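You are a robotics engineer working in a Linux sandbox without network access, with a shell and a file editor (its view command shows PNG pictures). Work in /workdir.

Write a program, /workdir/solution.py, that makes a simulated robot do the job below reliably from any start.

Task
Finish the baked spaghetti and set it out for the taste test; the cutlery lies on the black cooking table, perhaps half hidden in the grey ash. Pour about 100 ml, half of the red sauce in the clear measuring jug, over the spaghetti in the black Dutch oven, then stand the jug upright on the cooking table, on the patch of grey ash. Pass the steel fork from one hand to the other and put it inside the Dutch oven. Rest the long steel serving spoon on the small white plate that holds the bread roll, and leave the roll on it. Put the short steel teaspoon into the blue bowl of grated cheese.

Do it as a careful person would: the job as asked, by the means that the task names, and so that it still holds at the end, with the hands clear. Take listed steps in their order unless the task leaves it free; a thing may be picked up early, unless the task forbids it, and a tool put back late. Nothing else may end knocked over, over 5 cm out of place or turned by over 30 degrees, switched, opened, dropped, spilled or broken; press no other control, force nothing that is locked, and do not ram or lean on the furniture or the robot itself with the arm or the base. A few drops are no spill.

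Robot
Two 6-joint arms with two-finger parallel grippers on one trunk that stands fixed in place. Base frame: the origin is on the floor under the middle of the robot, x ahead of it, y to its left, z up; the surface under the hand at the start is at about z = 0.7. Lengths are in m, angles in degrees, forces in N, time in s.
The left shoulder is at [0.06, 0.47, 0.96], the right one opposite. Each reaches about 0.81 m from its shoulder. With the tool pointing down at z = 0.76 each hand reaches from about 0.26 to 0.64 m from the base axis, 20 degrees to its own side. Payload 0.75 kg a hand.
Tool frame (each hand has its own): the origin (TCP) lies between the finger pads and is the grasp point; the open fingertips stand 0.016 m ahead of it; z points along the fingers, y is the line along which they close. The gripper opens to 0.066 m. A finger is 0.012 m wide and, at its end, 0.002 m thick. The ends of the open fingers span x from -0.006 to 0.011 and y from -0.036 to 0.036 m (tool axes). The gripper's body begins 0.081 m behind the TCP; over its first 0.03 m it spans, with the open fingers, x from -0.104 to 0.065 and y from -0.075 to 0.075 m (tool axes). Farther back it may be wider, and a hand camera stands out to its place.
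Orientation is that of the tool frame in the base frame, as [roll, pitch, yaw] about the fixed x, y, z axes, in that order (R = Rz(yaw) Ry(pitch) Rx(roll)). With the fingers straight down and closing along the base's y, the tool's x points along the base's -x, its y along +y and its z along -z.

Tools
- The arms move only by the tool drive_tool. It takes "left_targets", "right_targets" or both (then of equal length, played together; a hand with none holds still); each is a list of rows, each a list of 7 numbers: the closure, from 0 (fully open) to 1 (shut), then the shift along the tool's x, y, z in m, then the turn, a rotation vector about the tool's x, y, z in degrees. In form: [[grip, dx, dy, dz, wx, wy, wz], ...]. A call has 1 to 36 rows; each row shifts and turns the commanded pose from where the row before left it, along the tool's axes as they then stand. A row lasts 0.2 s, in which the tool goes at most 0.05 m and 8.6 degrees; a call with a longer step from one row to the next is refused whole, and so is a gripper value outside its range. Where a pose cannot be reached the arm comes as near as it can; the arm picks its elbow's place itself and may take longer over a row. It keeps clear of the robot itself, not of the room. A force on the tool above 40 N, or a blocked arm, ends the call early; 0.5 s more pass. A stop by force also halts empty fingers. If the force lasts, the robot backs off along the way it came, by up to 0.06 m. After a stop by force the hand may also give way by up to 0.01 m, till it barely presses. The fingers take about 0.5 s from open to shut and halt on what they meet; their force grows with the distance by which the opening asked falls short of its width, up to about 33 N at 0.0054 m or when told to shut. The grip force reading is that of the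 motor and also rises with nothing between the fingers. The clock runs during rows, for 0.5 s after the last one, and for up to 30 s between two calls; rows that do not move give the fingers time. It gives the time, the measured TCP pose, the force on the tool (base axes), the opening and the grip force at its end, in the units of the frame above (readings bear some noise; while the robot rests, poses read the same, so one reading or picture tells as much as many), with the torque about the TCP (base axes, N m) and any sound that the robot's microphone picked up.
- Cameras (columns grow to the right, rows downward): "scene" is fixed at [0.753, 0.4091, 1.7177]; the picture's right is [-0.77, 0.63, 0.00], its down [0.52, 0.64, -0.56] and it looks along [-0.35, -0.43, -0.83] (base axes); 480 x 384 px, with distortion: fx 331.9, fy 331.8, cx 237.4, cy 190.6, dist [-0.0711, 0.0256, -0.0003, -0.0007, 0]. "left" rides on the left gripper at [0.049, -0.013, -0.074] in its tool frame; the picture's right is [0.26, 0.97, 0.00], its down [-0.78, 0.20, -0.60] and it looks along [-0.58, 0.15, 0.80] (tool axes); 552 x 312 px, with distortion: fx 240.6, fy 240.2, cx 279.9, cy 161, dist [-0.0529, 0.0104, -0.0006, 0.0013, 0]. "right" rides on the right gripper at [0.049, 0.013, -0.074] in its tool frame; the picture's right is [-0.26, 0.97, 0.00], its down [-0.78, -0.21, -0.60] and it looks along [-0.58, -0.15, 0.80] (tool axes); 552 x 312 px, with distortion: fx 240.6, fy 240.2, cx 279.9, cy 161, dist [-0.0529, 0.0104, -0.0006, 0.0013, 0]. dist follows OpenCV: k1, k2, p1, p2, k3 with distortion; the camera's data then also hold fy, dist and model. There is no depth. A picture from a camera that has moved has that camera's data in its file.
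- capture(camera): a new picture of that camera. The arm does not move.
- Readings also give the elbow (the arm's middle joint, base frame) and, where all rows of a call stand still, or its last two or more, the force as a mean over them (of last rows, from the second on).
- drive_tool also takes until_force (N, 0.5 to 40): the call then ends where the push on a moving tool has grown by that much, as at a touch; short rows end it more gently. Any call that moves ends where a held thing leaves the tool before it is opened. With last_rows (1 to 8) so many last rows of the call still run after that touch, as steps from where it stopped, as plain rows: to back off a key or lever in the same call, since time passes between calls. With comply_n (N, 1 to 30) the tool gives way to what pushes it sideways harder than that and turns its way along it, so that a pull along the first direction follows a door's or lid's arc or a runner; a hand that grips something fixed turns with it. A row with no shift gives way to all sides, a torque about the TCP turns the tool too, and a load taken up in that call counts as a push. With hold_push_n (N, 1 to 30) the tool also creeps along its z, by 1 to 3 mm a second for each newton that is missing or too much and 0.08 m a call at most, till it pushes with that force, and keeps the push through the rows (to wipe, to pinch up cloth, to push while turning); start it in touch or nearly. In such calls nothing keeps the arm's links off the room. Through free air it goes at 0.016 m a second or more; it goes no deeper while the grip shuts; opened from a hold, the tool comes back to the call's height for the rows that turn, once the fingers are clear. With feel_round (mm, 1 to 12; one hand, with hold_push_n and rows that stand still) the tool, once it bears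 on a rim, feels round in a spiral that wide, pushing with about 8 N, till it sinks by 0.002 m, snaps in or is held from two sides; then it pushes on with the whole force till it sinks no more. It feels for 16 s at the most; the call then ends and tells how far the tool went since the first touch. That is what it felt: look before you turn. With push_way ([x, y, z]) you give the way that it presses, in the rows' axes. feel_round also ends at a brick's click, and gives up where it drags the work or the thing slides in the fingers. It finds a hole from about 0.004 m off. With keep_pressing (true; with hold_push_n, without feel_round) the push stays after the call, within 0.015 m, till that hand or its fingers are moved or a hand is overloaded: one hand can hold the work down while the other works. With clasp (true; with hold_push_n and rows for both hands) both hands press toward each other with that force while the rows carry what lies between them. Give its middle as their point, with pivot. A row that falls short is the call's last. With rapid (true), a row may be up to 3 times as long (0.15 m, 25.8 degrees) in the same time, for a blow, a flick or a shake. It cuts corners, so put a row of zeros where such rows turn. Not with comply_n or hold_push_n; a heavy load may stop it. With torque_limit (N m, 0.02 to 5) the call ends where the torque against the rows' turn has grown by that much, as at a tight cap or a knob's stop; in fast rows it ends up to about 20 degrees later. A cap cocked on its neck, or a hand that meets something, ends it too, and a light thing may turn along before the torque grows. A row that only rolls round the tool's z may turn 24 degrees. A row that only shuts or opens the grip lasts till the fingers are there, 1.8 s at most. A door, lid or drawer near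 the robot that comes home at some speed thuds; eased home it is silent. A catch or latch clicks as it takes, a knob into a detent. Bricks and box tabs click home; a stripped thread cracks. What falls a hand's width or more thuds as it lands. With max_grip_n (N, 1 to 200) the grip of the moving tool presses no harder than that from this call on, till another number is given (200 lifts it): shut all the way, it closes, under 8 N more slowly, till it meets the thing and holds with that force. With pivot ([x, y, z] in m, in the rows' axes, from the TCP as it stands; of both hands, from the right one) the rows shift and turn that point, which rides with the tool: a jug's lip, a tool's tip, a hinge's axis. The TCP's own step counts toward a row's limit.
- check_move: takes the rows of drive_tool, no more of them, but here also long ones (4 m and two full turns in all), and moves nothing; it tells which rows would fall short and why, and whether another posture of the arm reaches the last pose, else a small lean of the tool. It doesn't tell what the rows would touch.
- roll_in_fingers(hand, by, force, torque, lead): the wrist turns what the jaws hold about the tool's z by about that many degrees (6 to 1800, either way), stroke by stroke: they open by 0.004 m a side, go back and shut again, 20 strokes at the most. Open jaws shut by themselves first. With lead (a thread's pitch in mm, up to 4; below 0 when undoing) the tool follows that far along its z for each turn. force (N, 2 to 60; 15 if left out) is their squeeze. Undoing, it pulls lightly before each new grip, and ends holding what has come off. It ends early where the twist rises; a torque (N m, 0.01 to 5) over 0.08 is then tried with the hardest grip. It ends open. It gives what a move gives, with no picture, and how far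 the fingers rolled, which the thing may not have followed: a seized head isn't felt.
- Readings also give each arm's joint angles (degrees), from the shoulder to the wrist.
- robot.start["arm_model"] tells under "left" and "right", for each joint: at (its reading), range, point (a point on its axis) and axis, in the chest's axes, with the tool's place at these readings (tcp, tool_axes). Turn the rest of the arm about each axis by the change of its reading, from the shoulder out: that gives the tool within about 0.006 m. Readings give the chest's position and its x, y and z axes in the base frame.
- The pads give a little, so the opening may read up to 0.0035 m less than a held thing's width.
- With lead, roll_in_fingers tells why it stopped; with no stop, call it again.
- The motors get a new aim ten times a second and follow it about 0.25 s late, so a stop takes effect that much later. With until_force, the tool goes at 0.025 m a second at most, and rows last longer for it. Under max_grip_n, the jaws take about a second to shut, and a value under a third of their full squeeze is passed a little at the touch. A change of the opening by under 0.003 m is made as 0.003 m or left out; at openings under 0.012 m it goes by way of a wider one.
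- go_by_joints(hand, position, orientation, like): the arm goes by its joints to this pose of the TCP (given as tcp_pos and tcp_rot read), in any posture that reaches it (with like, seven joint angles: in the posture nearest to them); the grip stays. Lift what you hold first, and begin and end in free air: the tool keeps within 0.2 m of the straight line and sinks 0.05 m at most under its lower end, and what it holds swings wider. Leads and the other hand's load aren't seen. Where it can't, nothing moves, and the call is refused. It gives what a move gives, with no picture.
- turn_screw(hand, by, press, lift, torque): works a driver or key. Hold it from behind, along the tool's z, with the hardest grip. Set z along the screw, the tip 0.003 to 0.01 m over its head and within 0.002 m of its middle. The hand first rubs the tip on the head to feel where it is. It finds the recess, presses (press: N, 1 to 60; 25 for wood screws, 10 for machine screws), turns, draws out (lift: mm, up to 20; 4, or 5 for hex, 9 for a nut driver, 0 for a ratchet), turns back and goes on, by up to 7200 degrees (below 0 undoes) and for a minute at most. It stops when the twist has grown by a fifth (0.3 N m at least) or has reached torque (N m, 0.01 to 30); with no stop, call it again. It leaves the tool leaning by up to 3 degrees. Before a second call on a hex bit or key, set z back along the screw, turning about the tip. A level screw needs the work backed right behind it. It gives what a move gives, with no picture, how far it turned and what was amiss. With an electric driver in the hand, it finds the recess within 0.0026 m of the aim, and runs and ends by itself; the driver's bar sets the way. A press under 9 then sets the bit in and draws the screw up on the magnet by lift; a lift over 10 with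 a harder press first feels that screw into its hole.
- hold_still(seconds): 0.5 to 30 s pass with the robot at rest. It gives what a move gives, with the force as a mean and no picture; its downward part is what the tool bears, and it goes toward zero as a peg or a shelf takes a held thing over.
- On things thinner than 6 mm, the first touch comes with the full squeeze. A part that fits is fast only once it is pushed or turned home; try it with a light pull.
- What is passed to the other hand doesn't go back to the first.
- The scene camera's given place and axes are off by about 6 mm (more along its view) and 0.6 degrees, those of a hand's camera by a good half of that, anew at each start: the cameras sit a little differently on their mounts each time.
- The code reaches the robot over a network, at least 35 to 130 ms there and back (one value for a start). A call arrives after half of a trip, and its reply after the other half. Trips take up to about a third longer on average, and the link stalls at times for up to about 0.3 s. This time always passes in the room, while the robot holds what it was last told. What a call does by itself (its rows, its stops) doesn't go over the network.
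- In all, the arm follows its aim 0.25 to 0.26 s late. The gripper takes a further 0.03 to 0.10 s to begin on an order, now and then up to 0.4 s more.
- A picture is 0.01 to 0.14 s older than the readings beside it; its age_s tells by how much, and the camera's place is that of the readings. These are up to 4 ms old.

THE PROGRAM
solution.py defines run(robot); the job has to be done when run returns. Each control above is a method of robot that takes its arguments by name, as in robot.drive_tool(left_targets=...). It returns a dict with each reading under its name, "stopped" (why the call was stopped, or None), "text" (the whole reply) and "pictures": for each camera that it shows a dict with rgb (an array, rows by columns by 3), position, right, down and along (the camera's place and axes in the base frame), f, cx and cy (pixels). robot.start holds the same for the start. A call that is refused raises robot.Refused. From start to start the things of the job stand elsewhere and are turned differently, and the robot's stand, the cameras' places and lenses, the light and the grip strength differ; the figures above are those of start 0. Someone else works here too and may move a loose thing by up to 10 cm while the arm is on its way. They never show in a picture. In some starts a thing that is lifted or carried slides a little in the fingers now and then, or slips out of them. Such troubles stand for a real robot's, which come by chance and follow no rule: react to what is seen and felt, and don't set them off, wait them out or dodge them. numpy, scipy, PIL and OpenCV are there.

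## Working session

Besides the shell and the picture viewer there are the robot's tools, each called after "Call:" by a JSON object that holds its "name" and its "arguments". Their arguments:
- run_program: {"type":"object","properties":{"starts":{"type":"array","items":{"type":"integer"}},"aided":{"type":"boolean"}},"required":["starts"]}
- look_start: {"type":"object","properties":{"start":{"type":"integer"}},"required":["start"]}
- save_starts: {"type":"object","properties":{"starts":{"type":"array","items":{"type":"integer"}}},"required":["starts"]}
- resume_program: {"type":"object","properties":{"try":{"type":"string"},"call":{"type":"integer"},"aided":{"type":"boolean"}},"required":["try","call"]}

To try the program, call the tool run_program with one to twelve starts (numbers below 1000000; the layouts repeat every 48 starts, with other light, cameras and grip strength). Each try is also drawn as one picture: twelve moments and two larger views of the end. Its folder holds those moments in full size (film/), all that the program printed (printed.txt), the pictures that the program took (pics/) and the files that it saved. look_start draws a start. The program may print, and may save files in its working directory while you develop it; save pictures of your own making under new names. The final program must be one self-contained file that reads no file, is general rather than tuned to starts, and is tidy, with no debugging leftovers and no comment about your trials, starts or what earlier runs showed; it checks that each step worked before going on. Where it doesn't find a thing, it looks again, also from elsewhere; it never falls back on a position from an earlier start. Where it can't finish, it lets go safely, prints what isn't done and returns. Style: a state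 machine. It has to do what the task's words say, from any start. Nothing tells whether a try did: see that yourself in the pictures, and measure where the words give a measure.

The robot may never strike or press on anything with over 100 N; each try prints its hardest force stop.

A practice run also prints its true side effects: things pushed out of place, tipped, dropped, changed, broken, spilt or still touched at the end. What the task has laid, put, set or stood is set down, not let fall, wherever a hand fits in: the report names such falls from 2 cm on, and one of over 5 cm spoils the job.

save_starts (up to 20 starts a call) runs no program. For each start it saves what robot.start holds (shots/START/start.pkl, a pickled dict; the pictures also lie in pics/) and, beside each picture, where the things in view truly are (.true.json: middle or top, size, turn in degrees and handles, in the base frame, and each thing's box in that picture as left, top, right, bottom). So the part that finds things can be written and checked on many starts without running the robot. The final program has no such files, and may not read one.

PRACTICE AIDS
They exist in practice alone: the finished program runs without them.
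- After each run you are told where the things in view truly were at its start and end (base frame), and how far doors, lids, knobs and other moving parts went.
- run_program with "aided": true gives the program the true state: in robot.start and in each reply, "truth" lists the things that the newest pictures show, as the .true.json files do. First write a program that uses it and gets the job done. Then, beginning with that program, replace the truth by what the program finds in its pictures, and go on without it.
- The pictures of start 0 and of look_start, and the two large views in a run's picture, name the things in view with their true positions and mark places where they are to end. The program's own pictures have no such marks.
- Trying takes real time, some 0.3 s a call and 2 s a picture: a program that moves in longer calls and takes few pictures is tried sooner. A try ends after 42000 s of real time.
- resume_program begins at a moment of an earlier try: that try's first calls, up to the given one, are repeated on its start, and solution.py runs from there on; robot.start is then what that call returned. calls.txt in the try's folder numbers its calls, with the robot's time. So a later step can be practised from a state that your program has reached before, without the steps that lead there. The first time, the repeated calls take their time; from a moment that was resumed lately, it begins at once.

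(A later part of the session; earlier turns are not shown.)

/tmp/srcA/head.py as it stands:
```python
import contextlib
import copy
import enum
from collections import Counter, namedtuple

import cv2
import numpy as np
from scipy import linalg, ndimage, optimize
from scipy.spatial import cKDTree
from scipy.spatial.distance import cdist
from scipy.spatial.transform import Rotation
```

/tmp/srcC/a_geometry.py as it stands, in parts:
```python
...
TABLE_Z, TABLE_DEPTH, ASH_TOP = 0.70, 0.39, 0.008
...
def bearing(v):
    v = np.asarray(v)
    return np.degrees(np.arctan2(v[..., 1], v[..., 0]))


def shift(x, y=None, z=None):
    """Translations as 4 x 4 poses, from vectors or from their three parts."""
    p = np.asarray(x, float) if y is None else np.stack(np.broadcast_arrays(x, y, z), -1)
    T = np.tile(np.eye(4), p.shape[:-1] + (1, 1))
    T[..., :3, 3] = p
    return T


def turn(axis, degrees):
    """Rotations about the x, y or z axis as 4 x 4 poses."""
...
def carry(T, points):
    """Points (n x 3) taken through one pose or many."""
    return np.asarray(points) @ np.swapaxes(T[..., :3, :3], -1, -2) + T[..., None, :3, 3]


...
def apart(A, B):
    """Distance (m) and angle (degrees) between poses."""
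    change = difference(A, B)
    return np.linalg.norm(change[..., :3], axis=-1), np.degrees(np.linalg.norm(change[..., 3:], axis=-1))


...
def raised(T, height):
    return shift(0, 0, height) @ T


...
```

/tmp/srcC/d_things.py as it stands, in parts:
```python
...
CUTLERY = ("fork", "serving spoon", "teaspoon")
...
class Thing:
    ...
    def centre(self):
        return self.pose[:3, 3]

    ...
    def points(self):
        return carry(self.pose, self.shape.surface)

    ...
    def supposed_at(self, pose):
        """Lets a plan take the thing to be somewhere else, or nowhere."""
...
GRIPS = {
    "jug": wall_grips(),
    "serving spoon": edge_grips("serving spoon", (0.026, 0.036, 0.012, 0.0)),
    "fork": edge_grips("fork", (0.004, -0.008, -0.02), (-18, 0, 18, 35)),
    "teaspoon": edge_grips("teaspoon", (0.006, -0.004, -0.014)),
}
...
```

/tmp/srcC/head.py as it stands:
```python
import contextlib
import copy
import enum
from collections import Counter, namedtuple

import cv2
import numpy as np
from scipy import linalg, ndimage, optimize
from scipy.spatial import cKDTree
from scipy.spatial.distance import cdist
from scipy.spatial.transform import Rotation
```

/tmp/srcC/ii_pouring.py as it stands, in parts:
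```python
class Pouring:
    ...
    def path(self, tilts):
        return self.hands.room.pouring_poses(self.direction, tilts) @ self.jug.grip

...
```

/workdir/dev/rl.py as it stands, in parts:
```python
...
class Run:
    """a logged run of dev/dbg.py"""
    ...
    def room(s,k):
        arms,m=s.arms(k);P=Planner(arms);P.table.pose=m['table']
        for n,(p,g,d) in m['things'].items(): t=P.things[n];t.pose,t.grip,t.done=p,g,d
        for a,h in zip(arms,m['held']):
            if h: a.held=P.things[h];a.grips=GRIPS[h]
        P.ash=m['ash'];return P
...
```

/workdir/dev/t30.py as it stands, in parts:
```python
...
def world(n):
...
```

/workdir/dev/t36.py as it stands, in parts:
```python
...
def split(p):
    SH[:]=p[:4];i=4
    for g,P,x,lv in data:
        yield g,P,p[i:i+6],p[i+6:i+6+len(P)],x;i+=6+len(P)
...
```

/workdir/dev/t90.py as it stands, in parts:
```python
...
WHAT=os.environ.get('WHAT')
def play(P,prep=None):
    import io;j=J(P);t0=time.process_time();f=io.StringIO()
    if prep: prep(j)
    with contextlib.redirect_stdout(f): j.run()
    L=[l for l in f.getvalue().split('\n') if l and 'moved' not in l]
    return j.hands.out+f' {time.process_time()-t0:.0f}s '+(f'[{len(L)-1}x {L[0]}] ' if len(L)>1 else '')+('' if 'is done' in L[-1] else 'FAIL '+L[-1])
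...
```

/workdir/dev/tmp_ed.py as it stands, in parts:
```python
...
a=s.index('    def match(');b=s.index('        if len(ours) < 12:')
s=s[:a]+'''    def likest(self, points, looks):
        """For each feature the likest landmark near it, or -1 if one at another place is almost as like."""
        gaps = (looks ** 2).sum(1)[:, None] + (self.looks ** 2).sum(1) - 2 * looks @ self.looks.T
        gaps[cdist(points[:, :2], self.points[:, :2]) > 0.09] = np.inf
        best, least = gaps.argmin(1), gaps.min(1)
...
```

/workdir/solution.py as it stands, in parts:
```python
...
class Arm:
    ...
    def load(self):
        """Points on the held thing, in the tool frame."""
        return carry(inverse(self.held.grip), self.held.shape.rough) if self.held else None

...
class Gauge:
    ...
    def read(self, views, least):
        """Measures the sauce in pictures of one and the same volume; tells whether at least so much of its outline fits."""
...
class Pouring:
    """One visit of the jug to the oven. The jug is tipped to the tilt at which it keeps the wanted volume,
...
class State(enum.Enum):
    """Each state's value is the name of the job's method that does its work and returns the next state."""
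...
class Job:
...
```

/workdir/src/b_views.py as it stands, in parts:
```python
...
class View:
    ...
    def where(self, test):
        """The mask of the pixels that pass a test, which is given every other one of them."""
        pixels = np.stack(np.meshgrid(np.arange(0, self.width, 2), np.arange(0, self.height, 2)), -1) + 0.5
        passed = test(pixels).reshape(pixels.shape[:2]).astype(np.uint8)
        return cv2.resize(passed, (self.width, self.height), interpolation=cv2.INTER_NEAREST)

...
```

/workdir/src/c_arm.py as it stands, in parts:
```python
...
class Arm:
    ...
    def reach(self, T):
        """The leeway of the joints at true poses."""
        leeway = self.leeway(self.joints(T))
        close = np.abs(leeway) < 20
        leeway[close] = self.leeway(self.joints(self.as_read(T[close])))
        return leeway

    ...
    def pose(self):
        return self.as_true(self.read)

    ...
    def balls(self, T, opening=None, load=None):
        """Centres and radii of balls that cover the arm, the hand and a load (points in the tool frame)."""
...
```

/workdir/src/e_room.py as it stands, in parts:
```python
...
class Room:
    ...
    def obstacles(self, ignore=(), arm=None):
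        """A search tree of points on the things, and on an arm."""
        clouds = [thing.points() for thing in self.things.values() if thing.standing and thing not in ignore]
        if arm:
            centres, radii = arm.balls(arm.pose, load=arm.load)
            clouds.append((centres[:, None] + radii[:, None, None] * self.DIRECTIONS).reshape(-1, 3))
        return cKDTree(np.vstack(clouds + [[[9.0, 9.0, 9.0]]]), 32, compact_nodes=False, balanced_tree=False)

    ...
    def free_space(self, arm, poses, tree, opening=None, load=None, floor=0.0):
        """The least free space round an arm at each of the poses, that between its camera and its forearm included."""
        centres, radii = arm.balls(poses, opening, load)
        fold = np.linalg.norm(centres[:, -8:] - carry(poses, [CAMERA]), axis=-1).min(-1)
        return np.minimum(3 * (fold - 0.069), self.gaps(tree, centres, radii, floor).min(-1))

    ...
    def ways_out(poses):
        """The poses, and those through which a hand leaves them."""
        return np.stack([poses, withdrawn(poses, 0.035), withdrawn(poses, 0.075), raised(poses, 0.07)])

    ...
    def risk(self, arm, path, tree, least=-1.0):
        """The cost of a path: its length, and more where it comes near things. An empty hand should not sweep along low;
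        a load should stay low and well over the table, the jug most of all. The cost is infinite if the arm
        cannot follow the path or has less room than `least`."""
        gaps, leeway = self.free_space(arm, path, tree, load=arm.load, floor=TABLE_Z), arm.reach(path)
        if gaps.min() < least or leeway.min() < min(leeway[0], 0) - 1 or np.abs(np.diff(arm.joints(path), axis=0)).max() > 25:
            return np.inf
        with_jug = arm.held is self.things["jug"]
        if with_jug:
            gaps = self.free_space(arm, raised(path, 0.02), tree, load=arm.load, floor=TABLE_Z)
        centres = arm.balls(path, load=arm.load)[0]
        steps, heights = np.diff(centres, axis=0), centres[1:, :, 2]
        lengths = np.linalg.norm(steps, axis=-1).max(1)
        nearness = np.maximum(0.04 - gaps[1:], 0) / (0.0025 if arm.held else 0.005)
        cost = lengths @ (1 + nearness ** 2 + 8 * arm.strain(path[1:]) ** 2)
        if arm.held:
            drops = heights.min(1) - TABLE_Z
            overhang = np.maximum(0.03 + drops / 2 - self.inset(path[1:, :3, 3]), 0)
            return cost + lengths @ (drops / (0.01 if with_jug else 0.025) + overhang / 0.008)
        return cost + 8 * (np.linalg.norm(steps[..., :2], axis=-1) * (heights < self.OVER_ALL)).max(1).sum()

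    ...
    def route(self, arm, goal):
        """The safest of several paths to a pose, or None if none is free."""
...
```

```bash
cd /workdir && export OMP_NUM_THREADS=1 OPENBLAS_NUM_THREADS=1; (NOISE=0.002 WHAT=ser SEED=1 timeout 570 python3 dev/t90.py $(seq 0 23) > /tmp/a1.txt 2>&1 &  NOISE=0.002 WHAT=tea SEED=2 timeout 570 python3 dev/t90.py $(seq 24 47) > /tmp/a2.txt 2>&1; wait); cut -c1-200 /tmp/a1.txt /tmp/a2.txt
```

```text
0  serL2. jugR2~. jugL7. forL1>! *ser jugL15. serL5! teaL1! 21s 
1  serL1. teaL1. jugR3~. jugL9. forL1>! *ser jugL15. serL5! teaL3! 26s 
2  serL2. jugR2~. jugL9. forL0>! *ser serR7! teaL0! 14s 
3  serL2. jugR3~. jugL9. forL2>! *ser serR6! teaL0! 15s 
4  jugR1~. jugL13. forL0>! *ser serL7! teaL1! 10s 
5  teaL1. jugR3~. jugL7. forL0>! *ser jugL1. serL7. jugL5. serL4! teaL2! 38s [5x LAY_CUTLERY: there is no way to move the serving spoon] 
6  teaL2. jugR1~. jugL9. forL0>! *ser teaL0. jugL20. serL5! teaL3! 17s 
7  serL2. jugR3~. jugL8. forL0>! *ser teaL1. jugL9. serL3! teaL2! 20s 
8  serL6. jugR1~. jugL12. forL0>! *ser serR5! teaL0! 17s 
9  jugL1. serL3. jugL14. jugR3~. jugL8. forL0>! *ser serR5. serR4! teaL2! 19s 
10  jugR5~. jugL10. forL0>! *ser serL7! teaL1! 3s 
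11  serL0. jugR3~. jugL10. forL0>! *ser serL4! teaL5! 13s 
12  forL1. serL2. teaL1. jugR1~. jugL6. forL0>! *ser serR5! teaL1! 24s 
13  serL3. teaL2. jugR4~. jugL10. forL1>! *ser serL4! teaL3! 25s 
14  serL0. jugR3~. jugL6. forL1>! *ser serL4! teaL1! 15s 
15  serL1. teaL3. jugL2. jugR2~. jugL7. forL1>! *ser serL7! teaL1! 27s 
16  teaL1. jugR2~. jugL8. forL1>! *ser serL4! teaL3! 17s 
17  serL1. jugL2. jugR2~. jugL9. forL1>! *ser jugL10. serL3! teaL4! 18s 
18  serL4. jugR3~. jugL24. forL0>! *ser 18s [10x LAY_CUTLERY: there is no way to move the serving spoon] FAIL Not done: placing the serving spoon, placing the teaspoon
19  serL1. jugL2. jugR2~. jugL9. forL1>! *ser serL3! teaL3! 15s 
20  teaL1. jugR4~. jugL8. forL1>! *ser serL3! teaL3! 15s 
21  serL2. teaL1. jugR3~. jugL9. forL1>! *ser serL10! teaL2! 25s 
22  forL0. jugR2~. jugL10. forL0>! *ser serL4! teaL1! 14s 
23  serL5. jugR2~. jugL11. forL1>! *ser serL7. serR5! teaL4! 12s 
24  teaL1. jugR3~. jugL9. forL0>! serL6! *tea teaL2! 13s 
25  jugR3~. jugL11. forL0>! serL6! *tea teaL4! 3s 
26  serL2. teaL1. jugR2~. jugL6. forL1>! serL5! *tea teaL2! 18s 
27  serL1. teaL1. jugR3~. jugL7. forL1>! serL4! *tea teaL4. teaL2! 31s 
28  serL5. teaL1. jugR2~. jugL10. forL0>! serR6! *tea teaL5. teaL4! 15s 
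29  serL3. jugR4~. jugL7. forL0>! serL6! *tea teaL5! 14s 
30  teaL1. jugR2~. jugL8. forL1>! serL5! *tea teaL1! 16s 
31  teaL0. jugL2. jugR2~. jugL11. forL0>! serL6! *tea teaL5! 11s 
32  teaL0. jugR2~. jugL7. forL0>! serL5! *tea jugL13. teaL2! 16s 
33  jugL2. jugR2~. jugL13. forL0>! serL7! *tea teaL3! 4s 
34  teaL0. jugR3~. jugL7. forL1>! serL4! *tea teaL3! 17s 
35  serL0. jugR3~. jugL12. forL1>! serL4! *tea teaL3. teaL2! 15s 
36  serL0. teaL1. jugL2. jugR1~. jugL8. forL0>! serL4! *tea teaL4! 22s 
37  jugR3~. jugL14. forL0>! serL7! *tea jugL8. teaL3! 4s 
38  serL2. teaL1. jugR4~. jugL10. forL0>! serL7! *tea teaL4! 18s 
39  serL2. teaL2. jugR1~. jugL10. forL2>! serL6! *tea 21s [9x LAY_CUTLERY: there is no way to move the teaspoon] FAIL Not done: placing the teaspoon
40  teaL1. jugR4~. jugL10. forL1>! serL6! *tea teaL3! 24s 
41  teaL1. jugL2. jugR2~. jugL7. forL0>! serL3! *tea teaL4! 16s 
42  serL1. jugR1~. jugL16. forL1>! serL7! *tea teaL4! 9s 
43  serL2. teaL2. jugR2~. jugL8. forL1>! serL6! *tea teaL1! 20s 
44  serL0. jugL2. jugR2~. jugL12. forL0>! serL8! *tea teaL3! 16s 
45  serL1. teaL1. jugR3~. jugL10. forL0>! serL5! *tea teaL1! 18s 
46  jugR2~. jugL10. forL0>! serL6! *tea jugL3. teaL2! 4s 
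47  serL0. teaL1. jugR3~. jugL8. forL1>! serL4! *tea teaL8! 22s 
```

```bash
cd /workdir && export OMP_NUM_THREADS=1 OPENBLAS_NUM_THREADS=1; (NOISE=0.002 WHAT=for SEED=3 timeout 1500 python3 dev/t90.py $(seq 0 2 47) > /tmp/a1.txt 2>&1 &  NOISE=0.002 WHAT=jug SEED=4 timeout 1500 python3 dev/t90.py $(seq 1 2 47) > /tmp/a2.txt 2>&1; wait); cat /tmp/a1.txt /tmp/a2.txt | grep -E "\[|FAIL|Error" | cut -c1-250; cat /tmp/a1.txt /tmp/a2.txt | wc -l
```

```text
8  jugR2~ serL1.. jugL8. *for forL2>! serR7! teaL0! 17s [1x STAND_JUG: there is no way to move the jug] 
48
```

```bash
cd /workdir && export OMP_NUM_THREADS=1 OPENBLAS_NUM_THREADS=1; cat > dev/t91.py <<'E'
from t90 import *
import t90
np.set_printoptions(precision=3)
name={'ser':'serving spoon','tea':'teaspoon'}[WHAT]
for n in sys.argv[1:]:
    P=world(int(n))[0];o=play(P)
    if 'FAIL' not in o: continue
    print(n,o[:60]);S=P.things[name];G=GRIPS[name];P.margin=.006
    print({k:(np.round(t.centre[:2],3).tolist(),round(float(bearing(t.pose[:3,0])))) for k,t in P.things.items() if k not in('oven','roll','fork')},'wall',round(P.wall,3))
    with P.things['jug'].supposed_at(None):
      for arm in P.arms:
        poses=S.pose@G.poses;ways=P.ways_out(poses);lee=arm.reach(ways).min(0)
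        gap=np.min([P.free_space(arm,w,P.obstacles((S,)),G.opening) for w in ways],0)
        k=np.argsort(-np.minimum(lee,gap*1e3))[:4];print(arm.name,[(int(lee[i]),int(gap[i]*1e3)) for i in k])
E
(NOISE=0.002 WHAT=ser SEED=1 python3 dev/t91.py $(seq 0 18) > /tmp/a1.txt 2>&1 &  NOISE=0.002 WHAT=tea SEED=2 python3 dev/t91.py $(seq 24 39) > /tmp/a2.txt 2>&1; wait); cat /tmp/a1.txt /tmp/a2.txt
```

```text
18  serL4. jugR3~. jugL24. forL0>! *ser 17s [10x LAY_CUTLERY: t
{'plate': ([0.526, 0.003], 0), 'bowl': ([0.469, 0.215], 0), 'jug': ([0.375, 0.135], 180), 'serving spoon': ([0.581, 0.231], 89), 'teaspoon': ([0.337, 0.239], 61)} wall 0.642
left [(-5, -15), (-2, -15), (2, -15), (-2, -15)]
right [(-18, -14), (-18, -14), (-18, -15), (-18, -15)]
39  serL2. teaL2. jugR1~. jugL10. forL2>! serL6! *tea 21s [9x L
{'plate': ([0.579, 0.002], 1), 'bowl': ([0.601, 0.213], 0), 'jug': ([0.47, 0.21], 180), 'serving spoon': ([0.52, -0.01], -59), 'teaspoon': ([0.612, 0.29], 35)} wall 0.689
left [(3, -5), (8, -5), (9, -5), (0, -5)]
right [(-18, -7), (-18, -7), (-18, -7), (-18, -8)]
```

```bash
cd /workdir && diff -rq src src_old10; cd dev && export OMP_NUM_THREADS=1 OPENBLAS_NUM_THREADS=1; R="031_start104 031_start105 031_start107 031_start108 031_start109 031_start113 031_start119 031_start76 031_start87 031_start95 031_start96 031_start90"; (SRC=/workdir/src_old10 python3 t74.py $R > /tmp/a1.txt 2>&1 & python3 t74.py $R > /tmp/a2.txt 2>&1; wait); grep jug /tmp/a1.txt; echo; grep -E "jug|Error" /tmp/a2.txt
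```

```text
Files src/c_arm.py and src_old10/c_arm.py differ
Files src/e_room.py and src_old10/e_room.py differ
Files src/ee_plans.py and src_old10/ee_plans.py differ
Files src/i_handling.py and src_old10/i_handling.py differ
Files src/j_job.py and src_old10/j_job.py differ
('jug', 'r', 'put') 12 top [195 195 210 232 234] loss [-2 -2  0  1  1] gap [32 37 39 41 41] over [ 3 15 40 73 82] ms [169 281 350 527 579]
('jug', 'l', 'put') 13 top [ 45  80  87 109 135] loss [0 0 0 0 2] gap [ 7 15 31 38 42] over [-59 -25   6  25  26] ms [106 114 246 326 434]

('jug', 'r', 'put') 12 top [183 193 205 213 214] loss [-32 -25 -18 -11  -2] gap [ 8 14 21 29 38] over [13 22 45 67 82] ms [122 223 281 412 547]
('jug', 'l', 'put') 13 top [ 45  45  45  73 136] loss [-21 -18  -6   0   0] gap [ 7 14 22 28 36] over [-69 -38  -2  25  26] ms [140 155 200 362 393]
```

```bash
cd /workdir && python3 - <<'E'
import sys;sys.path.insert(0,'dev');from ed import sub
sub('src/e_room.py',
('''        with_jug = arm.held is self.things["jug"]
        if with_jug:
            gaps = self.free_space(arm, raised(path, 0.02), tree, load=arm.load, floor=TABLE_Z)
        centres = arm.balls(path, load=arm.load)[0]
        steps, heights = np.diff(centres, axis=0), centres[1:, :, 2]
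''','''        centres = arm.balls(path, load=arm.load)[0]
        steps, heights = np.diff(centres, axis=0), centres[1:, :, 2]
        with_jug = arm.held is self.things["jug"]
        if with_jug:
            # A low jug may pass closely over the table and the cutlery.
            gaps = np.where(centres[..., 2].min(1) < TABLE_Z + 0.055,
                            self.free_space(arm, raised(path, 0.02), tree, load=arm.load, floor=TABLE_Z), gaps)
'''))
E
cd dev && export OMP_NUM_THREADS=1 OPENBLAS_NUM_THREADS=1; R="031_start104 031_start105 031_start107 031_start108 031_start109 031_start113 031_start119 031_start76 031_start87 031_start95 031_start96 031_start90"; python3 t74.py $R | grep -E "jug|Error"
python3 - <<'E'
from rl import *
for run in "031_start104 031_start105 031_start107 031_start108 031_start109 031_start113 031_start119 031_start76 031_start87 031_start95 031_start96 031_start90".split():
    R=Run(run);o=run[9:]
    for k,t in R.marks:
        if t!='>put': continue
        P=R.room(k);arm=[a for a in P.arms if a.held][0];th=arm.held
        nxt=[j for j,t in R.marks if j>k and t in('>let_go','>recover','>grasp')][0]
        if th.name!='jug' or arm.name!='left' or R.log[nxt][2]['tag']!='>let_go': continue
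        other=P.other(arm);other.read=shift(.28,other.shoulder[1],1.12)@turn('y',180)
        p,g,_=R.log[nxt][2]['things'][th.name];path=P.route(arm,raised(p@g,.045))
        low=carry(path,arm.load)[...,2].min(1)-TABLE_Z
        o+=f' start {low[0]*1e3:.0f} top {low.max()*1e3:.0f} min {low.min()*1e3:.0f} turn {apart(path[0],path[-1])[1]:.0f}'
        for n in CUTLERY+('plate','roll','bowl'):
            T=P.things[n];d=cKDTree(T.points()).query(carry(path,arm.load))[0].min()
            if d<.03: o+=f' {n[:3]}{d*1e3:.0f}'
    print(o)
E
```

```text
('jug', 'r', 'put') 12 top [195 195 210 228 231] loss [-14 -10  -1   0   1] gap [26 30 38 40 41] over [ 3 17 45 85 87] ms [218 260 535 641 893]
('jug', 'l', 'put') 13 top [ 45  45  45  73 135] loss [-21 -18  -6   0   0] gap [ 7 14 22 29 36] over [-69 -38  -2  25  26] ms [136 142 215 390 602]
104 start 30 top 45 min 30 turn 56 ser17
105 start 38 top 45 min 38 turn 72 ser24
107 start 28 top 80 min 28 turn 170
108 start 34 top 45 min 26 turn 117 ser26 tea26
109 start 34 top 45 min 33 turn 120 pla26
113 start 32 top 45 min 32 turn 33 start 33 top 45 min 33 turn 62
119 start 35 top 45 min 35 turn 151 ser22 pla20 bow23
76 start 35 top 45 min 35 turn 42 ser20
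87 start 37 top 45 min 27 turn 113 ser27
95 start 29 top 45 min 29 turn 124 ser21
96 start 33 top 135 min 33 turn 114
90 start 32 top 45 min 32 turn 116 ser15
```

```bash
cd /workdir && cat dev/rec.py dev/build.sh && export OMP_NUM_THREADS=1 && python3 - <<'E'
import pickle,glob,numpy as np
keys=[]
for s in (95,90,108,66,142,130):
    f=sorted(glob.glob(f'runs/*_start{s}/log.pkl'))[-1];st=pickle.load(open(f,'rb'))[0][2]
    keys.append(np.round(st['pictures']['scene']['position'],4).tolist())
open('dev/mixed.py','w').write(f'''
_KEYS={keys}
_real=Pouring.pour_off
def _fake(self,amount):
    if np.linalg.norm(np.array(_KEYS)-self.hands.robot.start["pictures"]["scene"]["position"],axis=1).min()<0.002: self.hands.sauce-=amount
    else:
        before=self.gauge.volume;_real(self,amount);self.hands.really=True
        print(f"asked {{amount:.0f}} from {{before:.0f}} got {{before-self.gauge.volume:.0f}} lead {{self.lead:.1f}} t {{self.arm.reply['clock']:.0f}}")
Pouring.pour_off=_fake
_next=Job.next_step
Job.next_step=lambda self: State.END if self.poured and hasattr(self.hands,"really") else _next(self)
''')
print(keys)
E
dev/build.sh dev/rec.py dev/mixed.py dev/dbg.py; python3 -m pyflakes solution.py 2>/dev/null | head; python3 -c "import ast;ast.parse(open('solution.py').read())"; rm -rf src_old11; cp -r src src_old11; ls runs | sed 's/.*start//' | sort -n | uniq | tr '\n' ' '; du -sh runs; df -h /workdir | tail -1
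```

```text
import pickle,time
class Rec:
    def __init__(s,robot):
        s.r=robot;s.start=robot.start;s.Refused=robot.Refused;s.log=[('start',{},s.cl(robot.start))]
    def cl(s,r): return {k:(v if k!='pictures' else {c:dict(p) for c,p in v.items()}) for k,v in r.items()}
    def __getattr__(s,n):
        def f(**k):
            r=getattr(s.r,n)(**k); s.log.append((n,k,dict(s.cl(r),wall=time.time()))); return r
        return f
    def save(s): pickle.dump(s.log,open('log.pkl','wb'))
np.set_printoptions(precision=1,suppress=True,linewidth=220)
#!/bin/bash
cd /workdir
cat src/head.py $(LC_ALL=C ls src/[a-y]*_*.py) "$@" > solution.py
python3 -m py_compile solution.py && wc -l solution.py
[[0.5033, 0.7626, 1.4656], [0.8187, -0.7649, 1.5432], [0.8782, 0.4758, 1.6273], [0.7647, -0.3902, 1.7182], [0.6819, 0.9372, 1.8351], [0.7747, -0.6957, 1.5794]]
2452 solution.py
0 1 2 3 4 5 6 7 8 9 10 11 12 13 14 15 17 18 19 23 26 28 29 31 32 33 36 39 41 44 45 47 53 55 57 63 64 65 66 67 72 73 76 81 83 87 89 90 95 96 98 99 100 102 104 105 107 108 109 113 116 117 118 119 122 123 124 126 127 128 130 133 134 135 136 138 139 140 141 142 143 5.7G	runs
/dev/vda        252G  8.0G   74G  10% /
```

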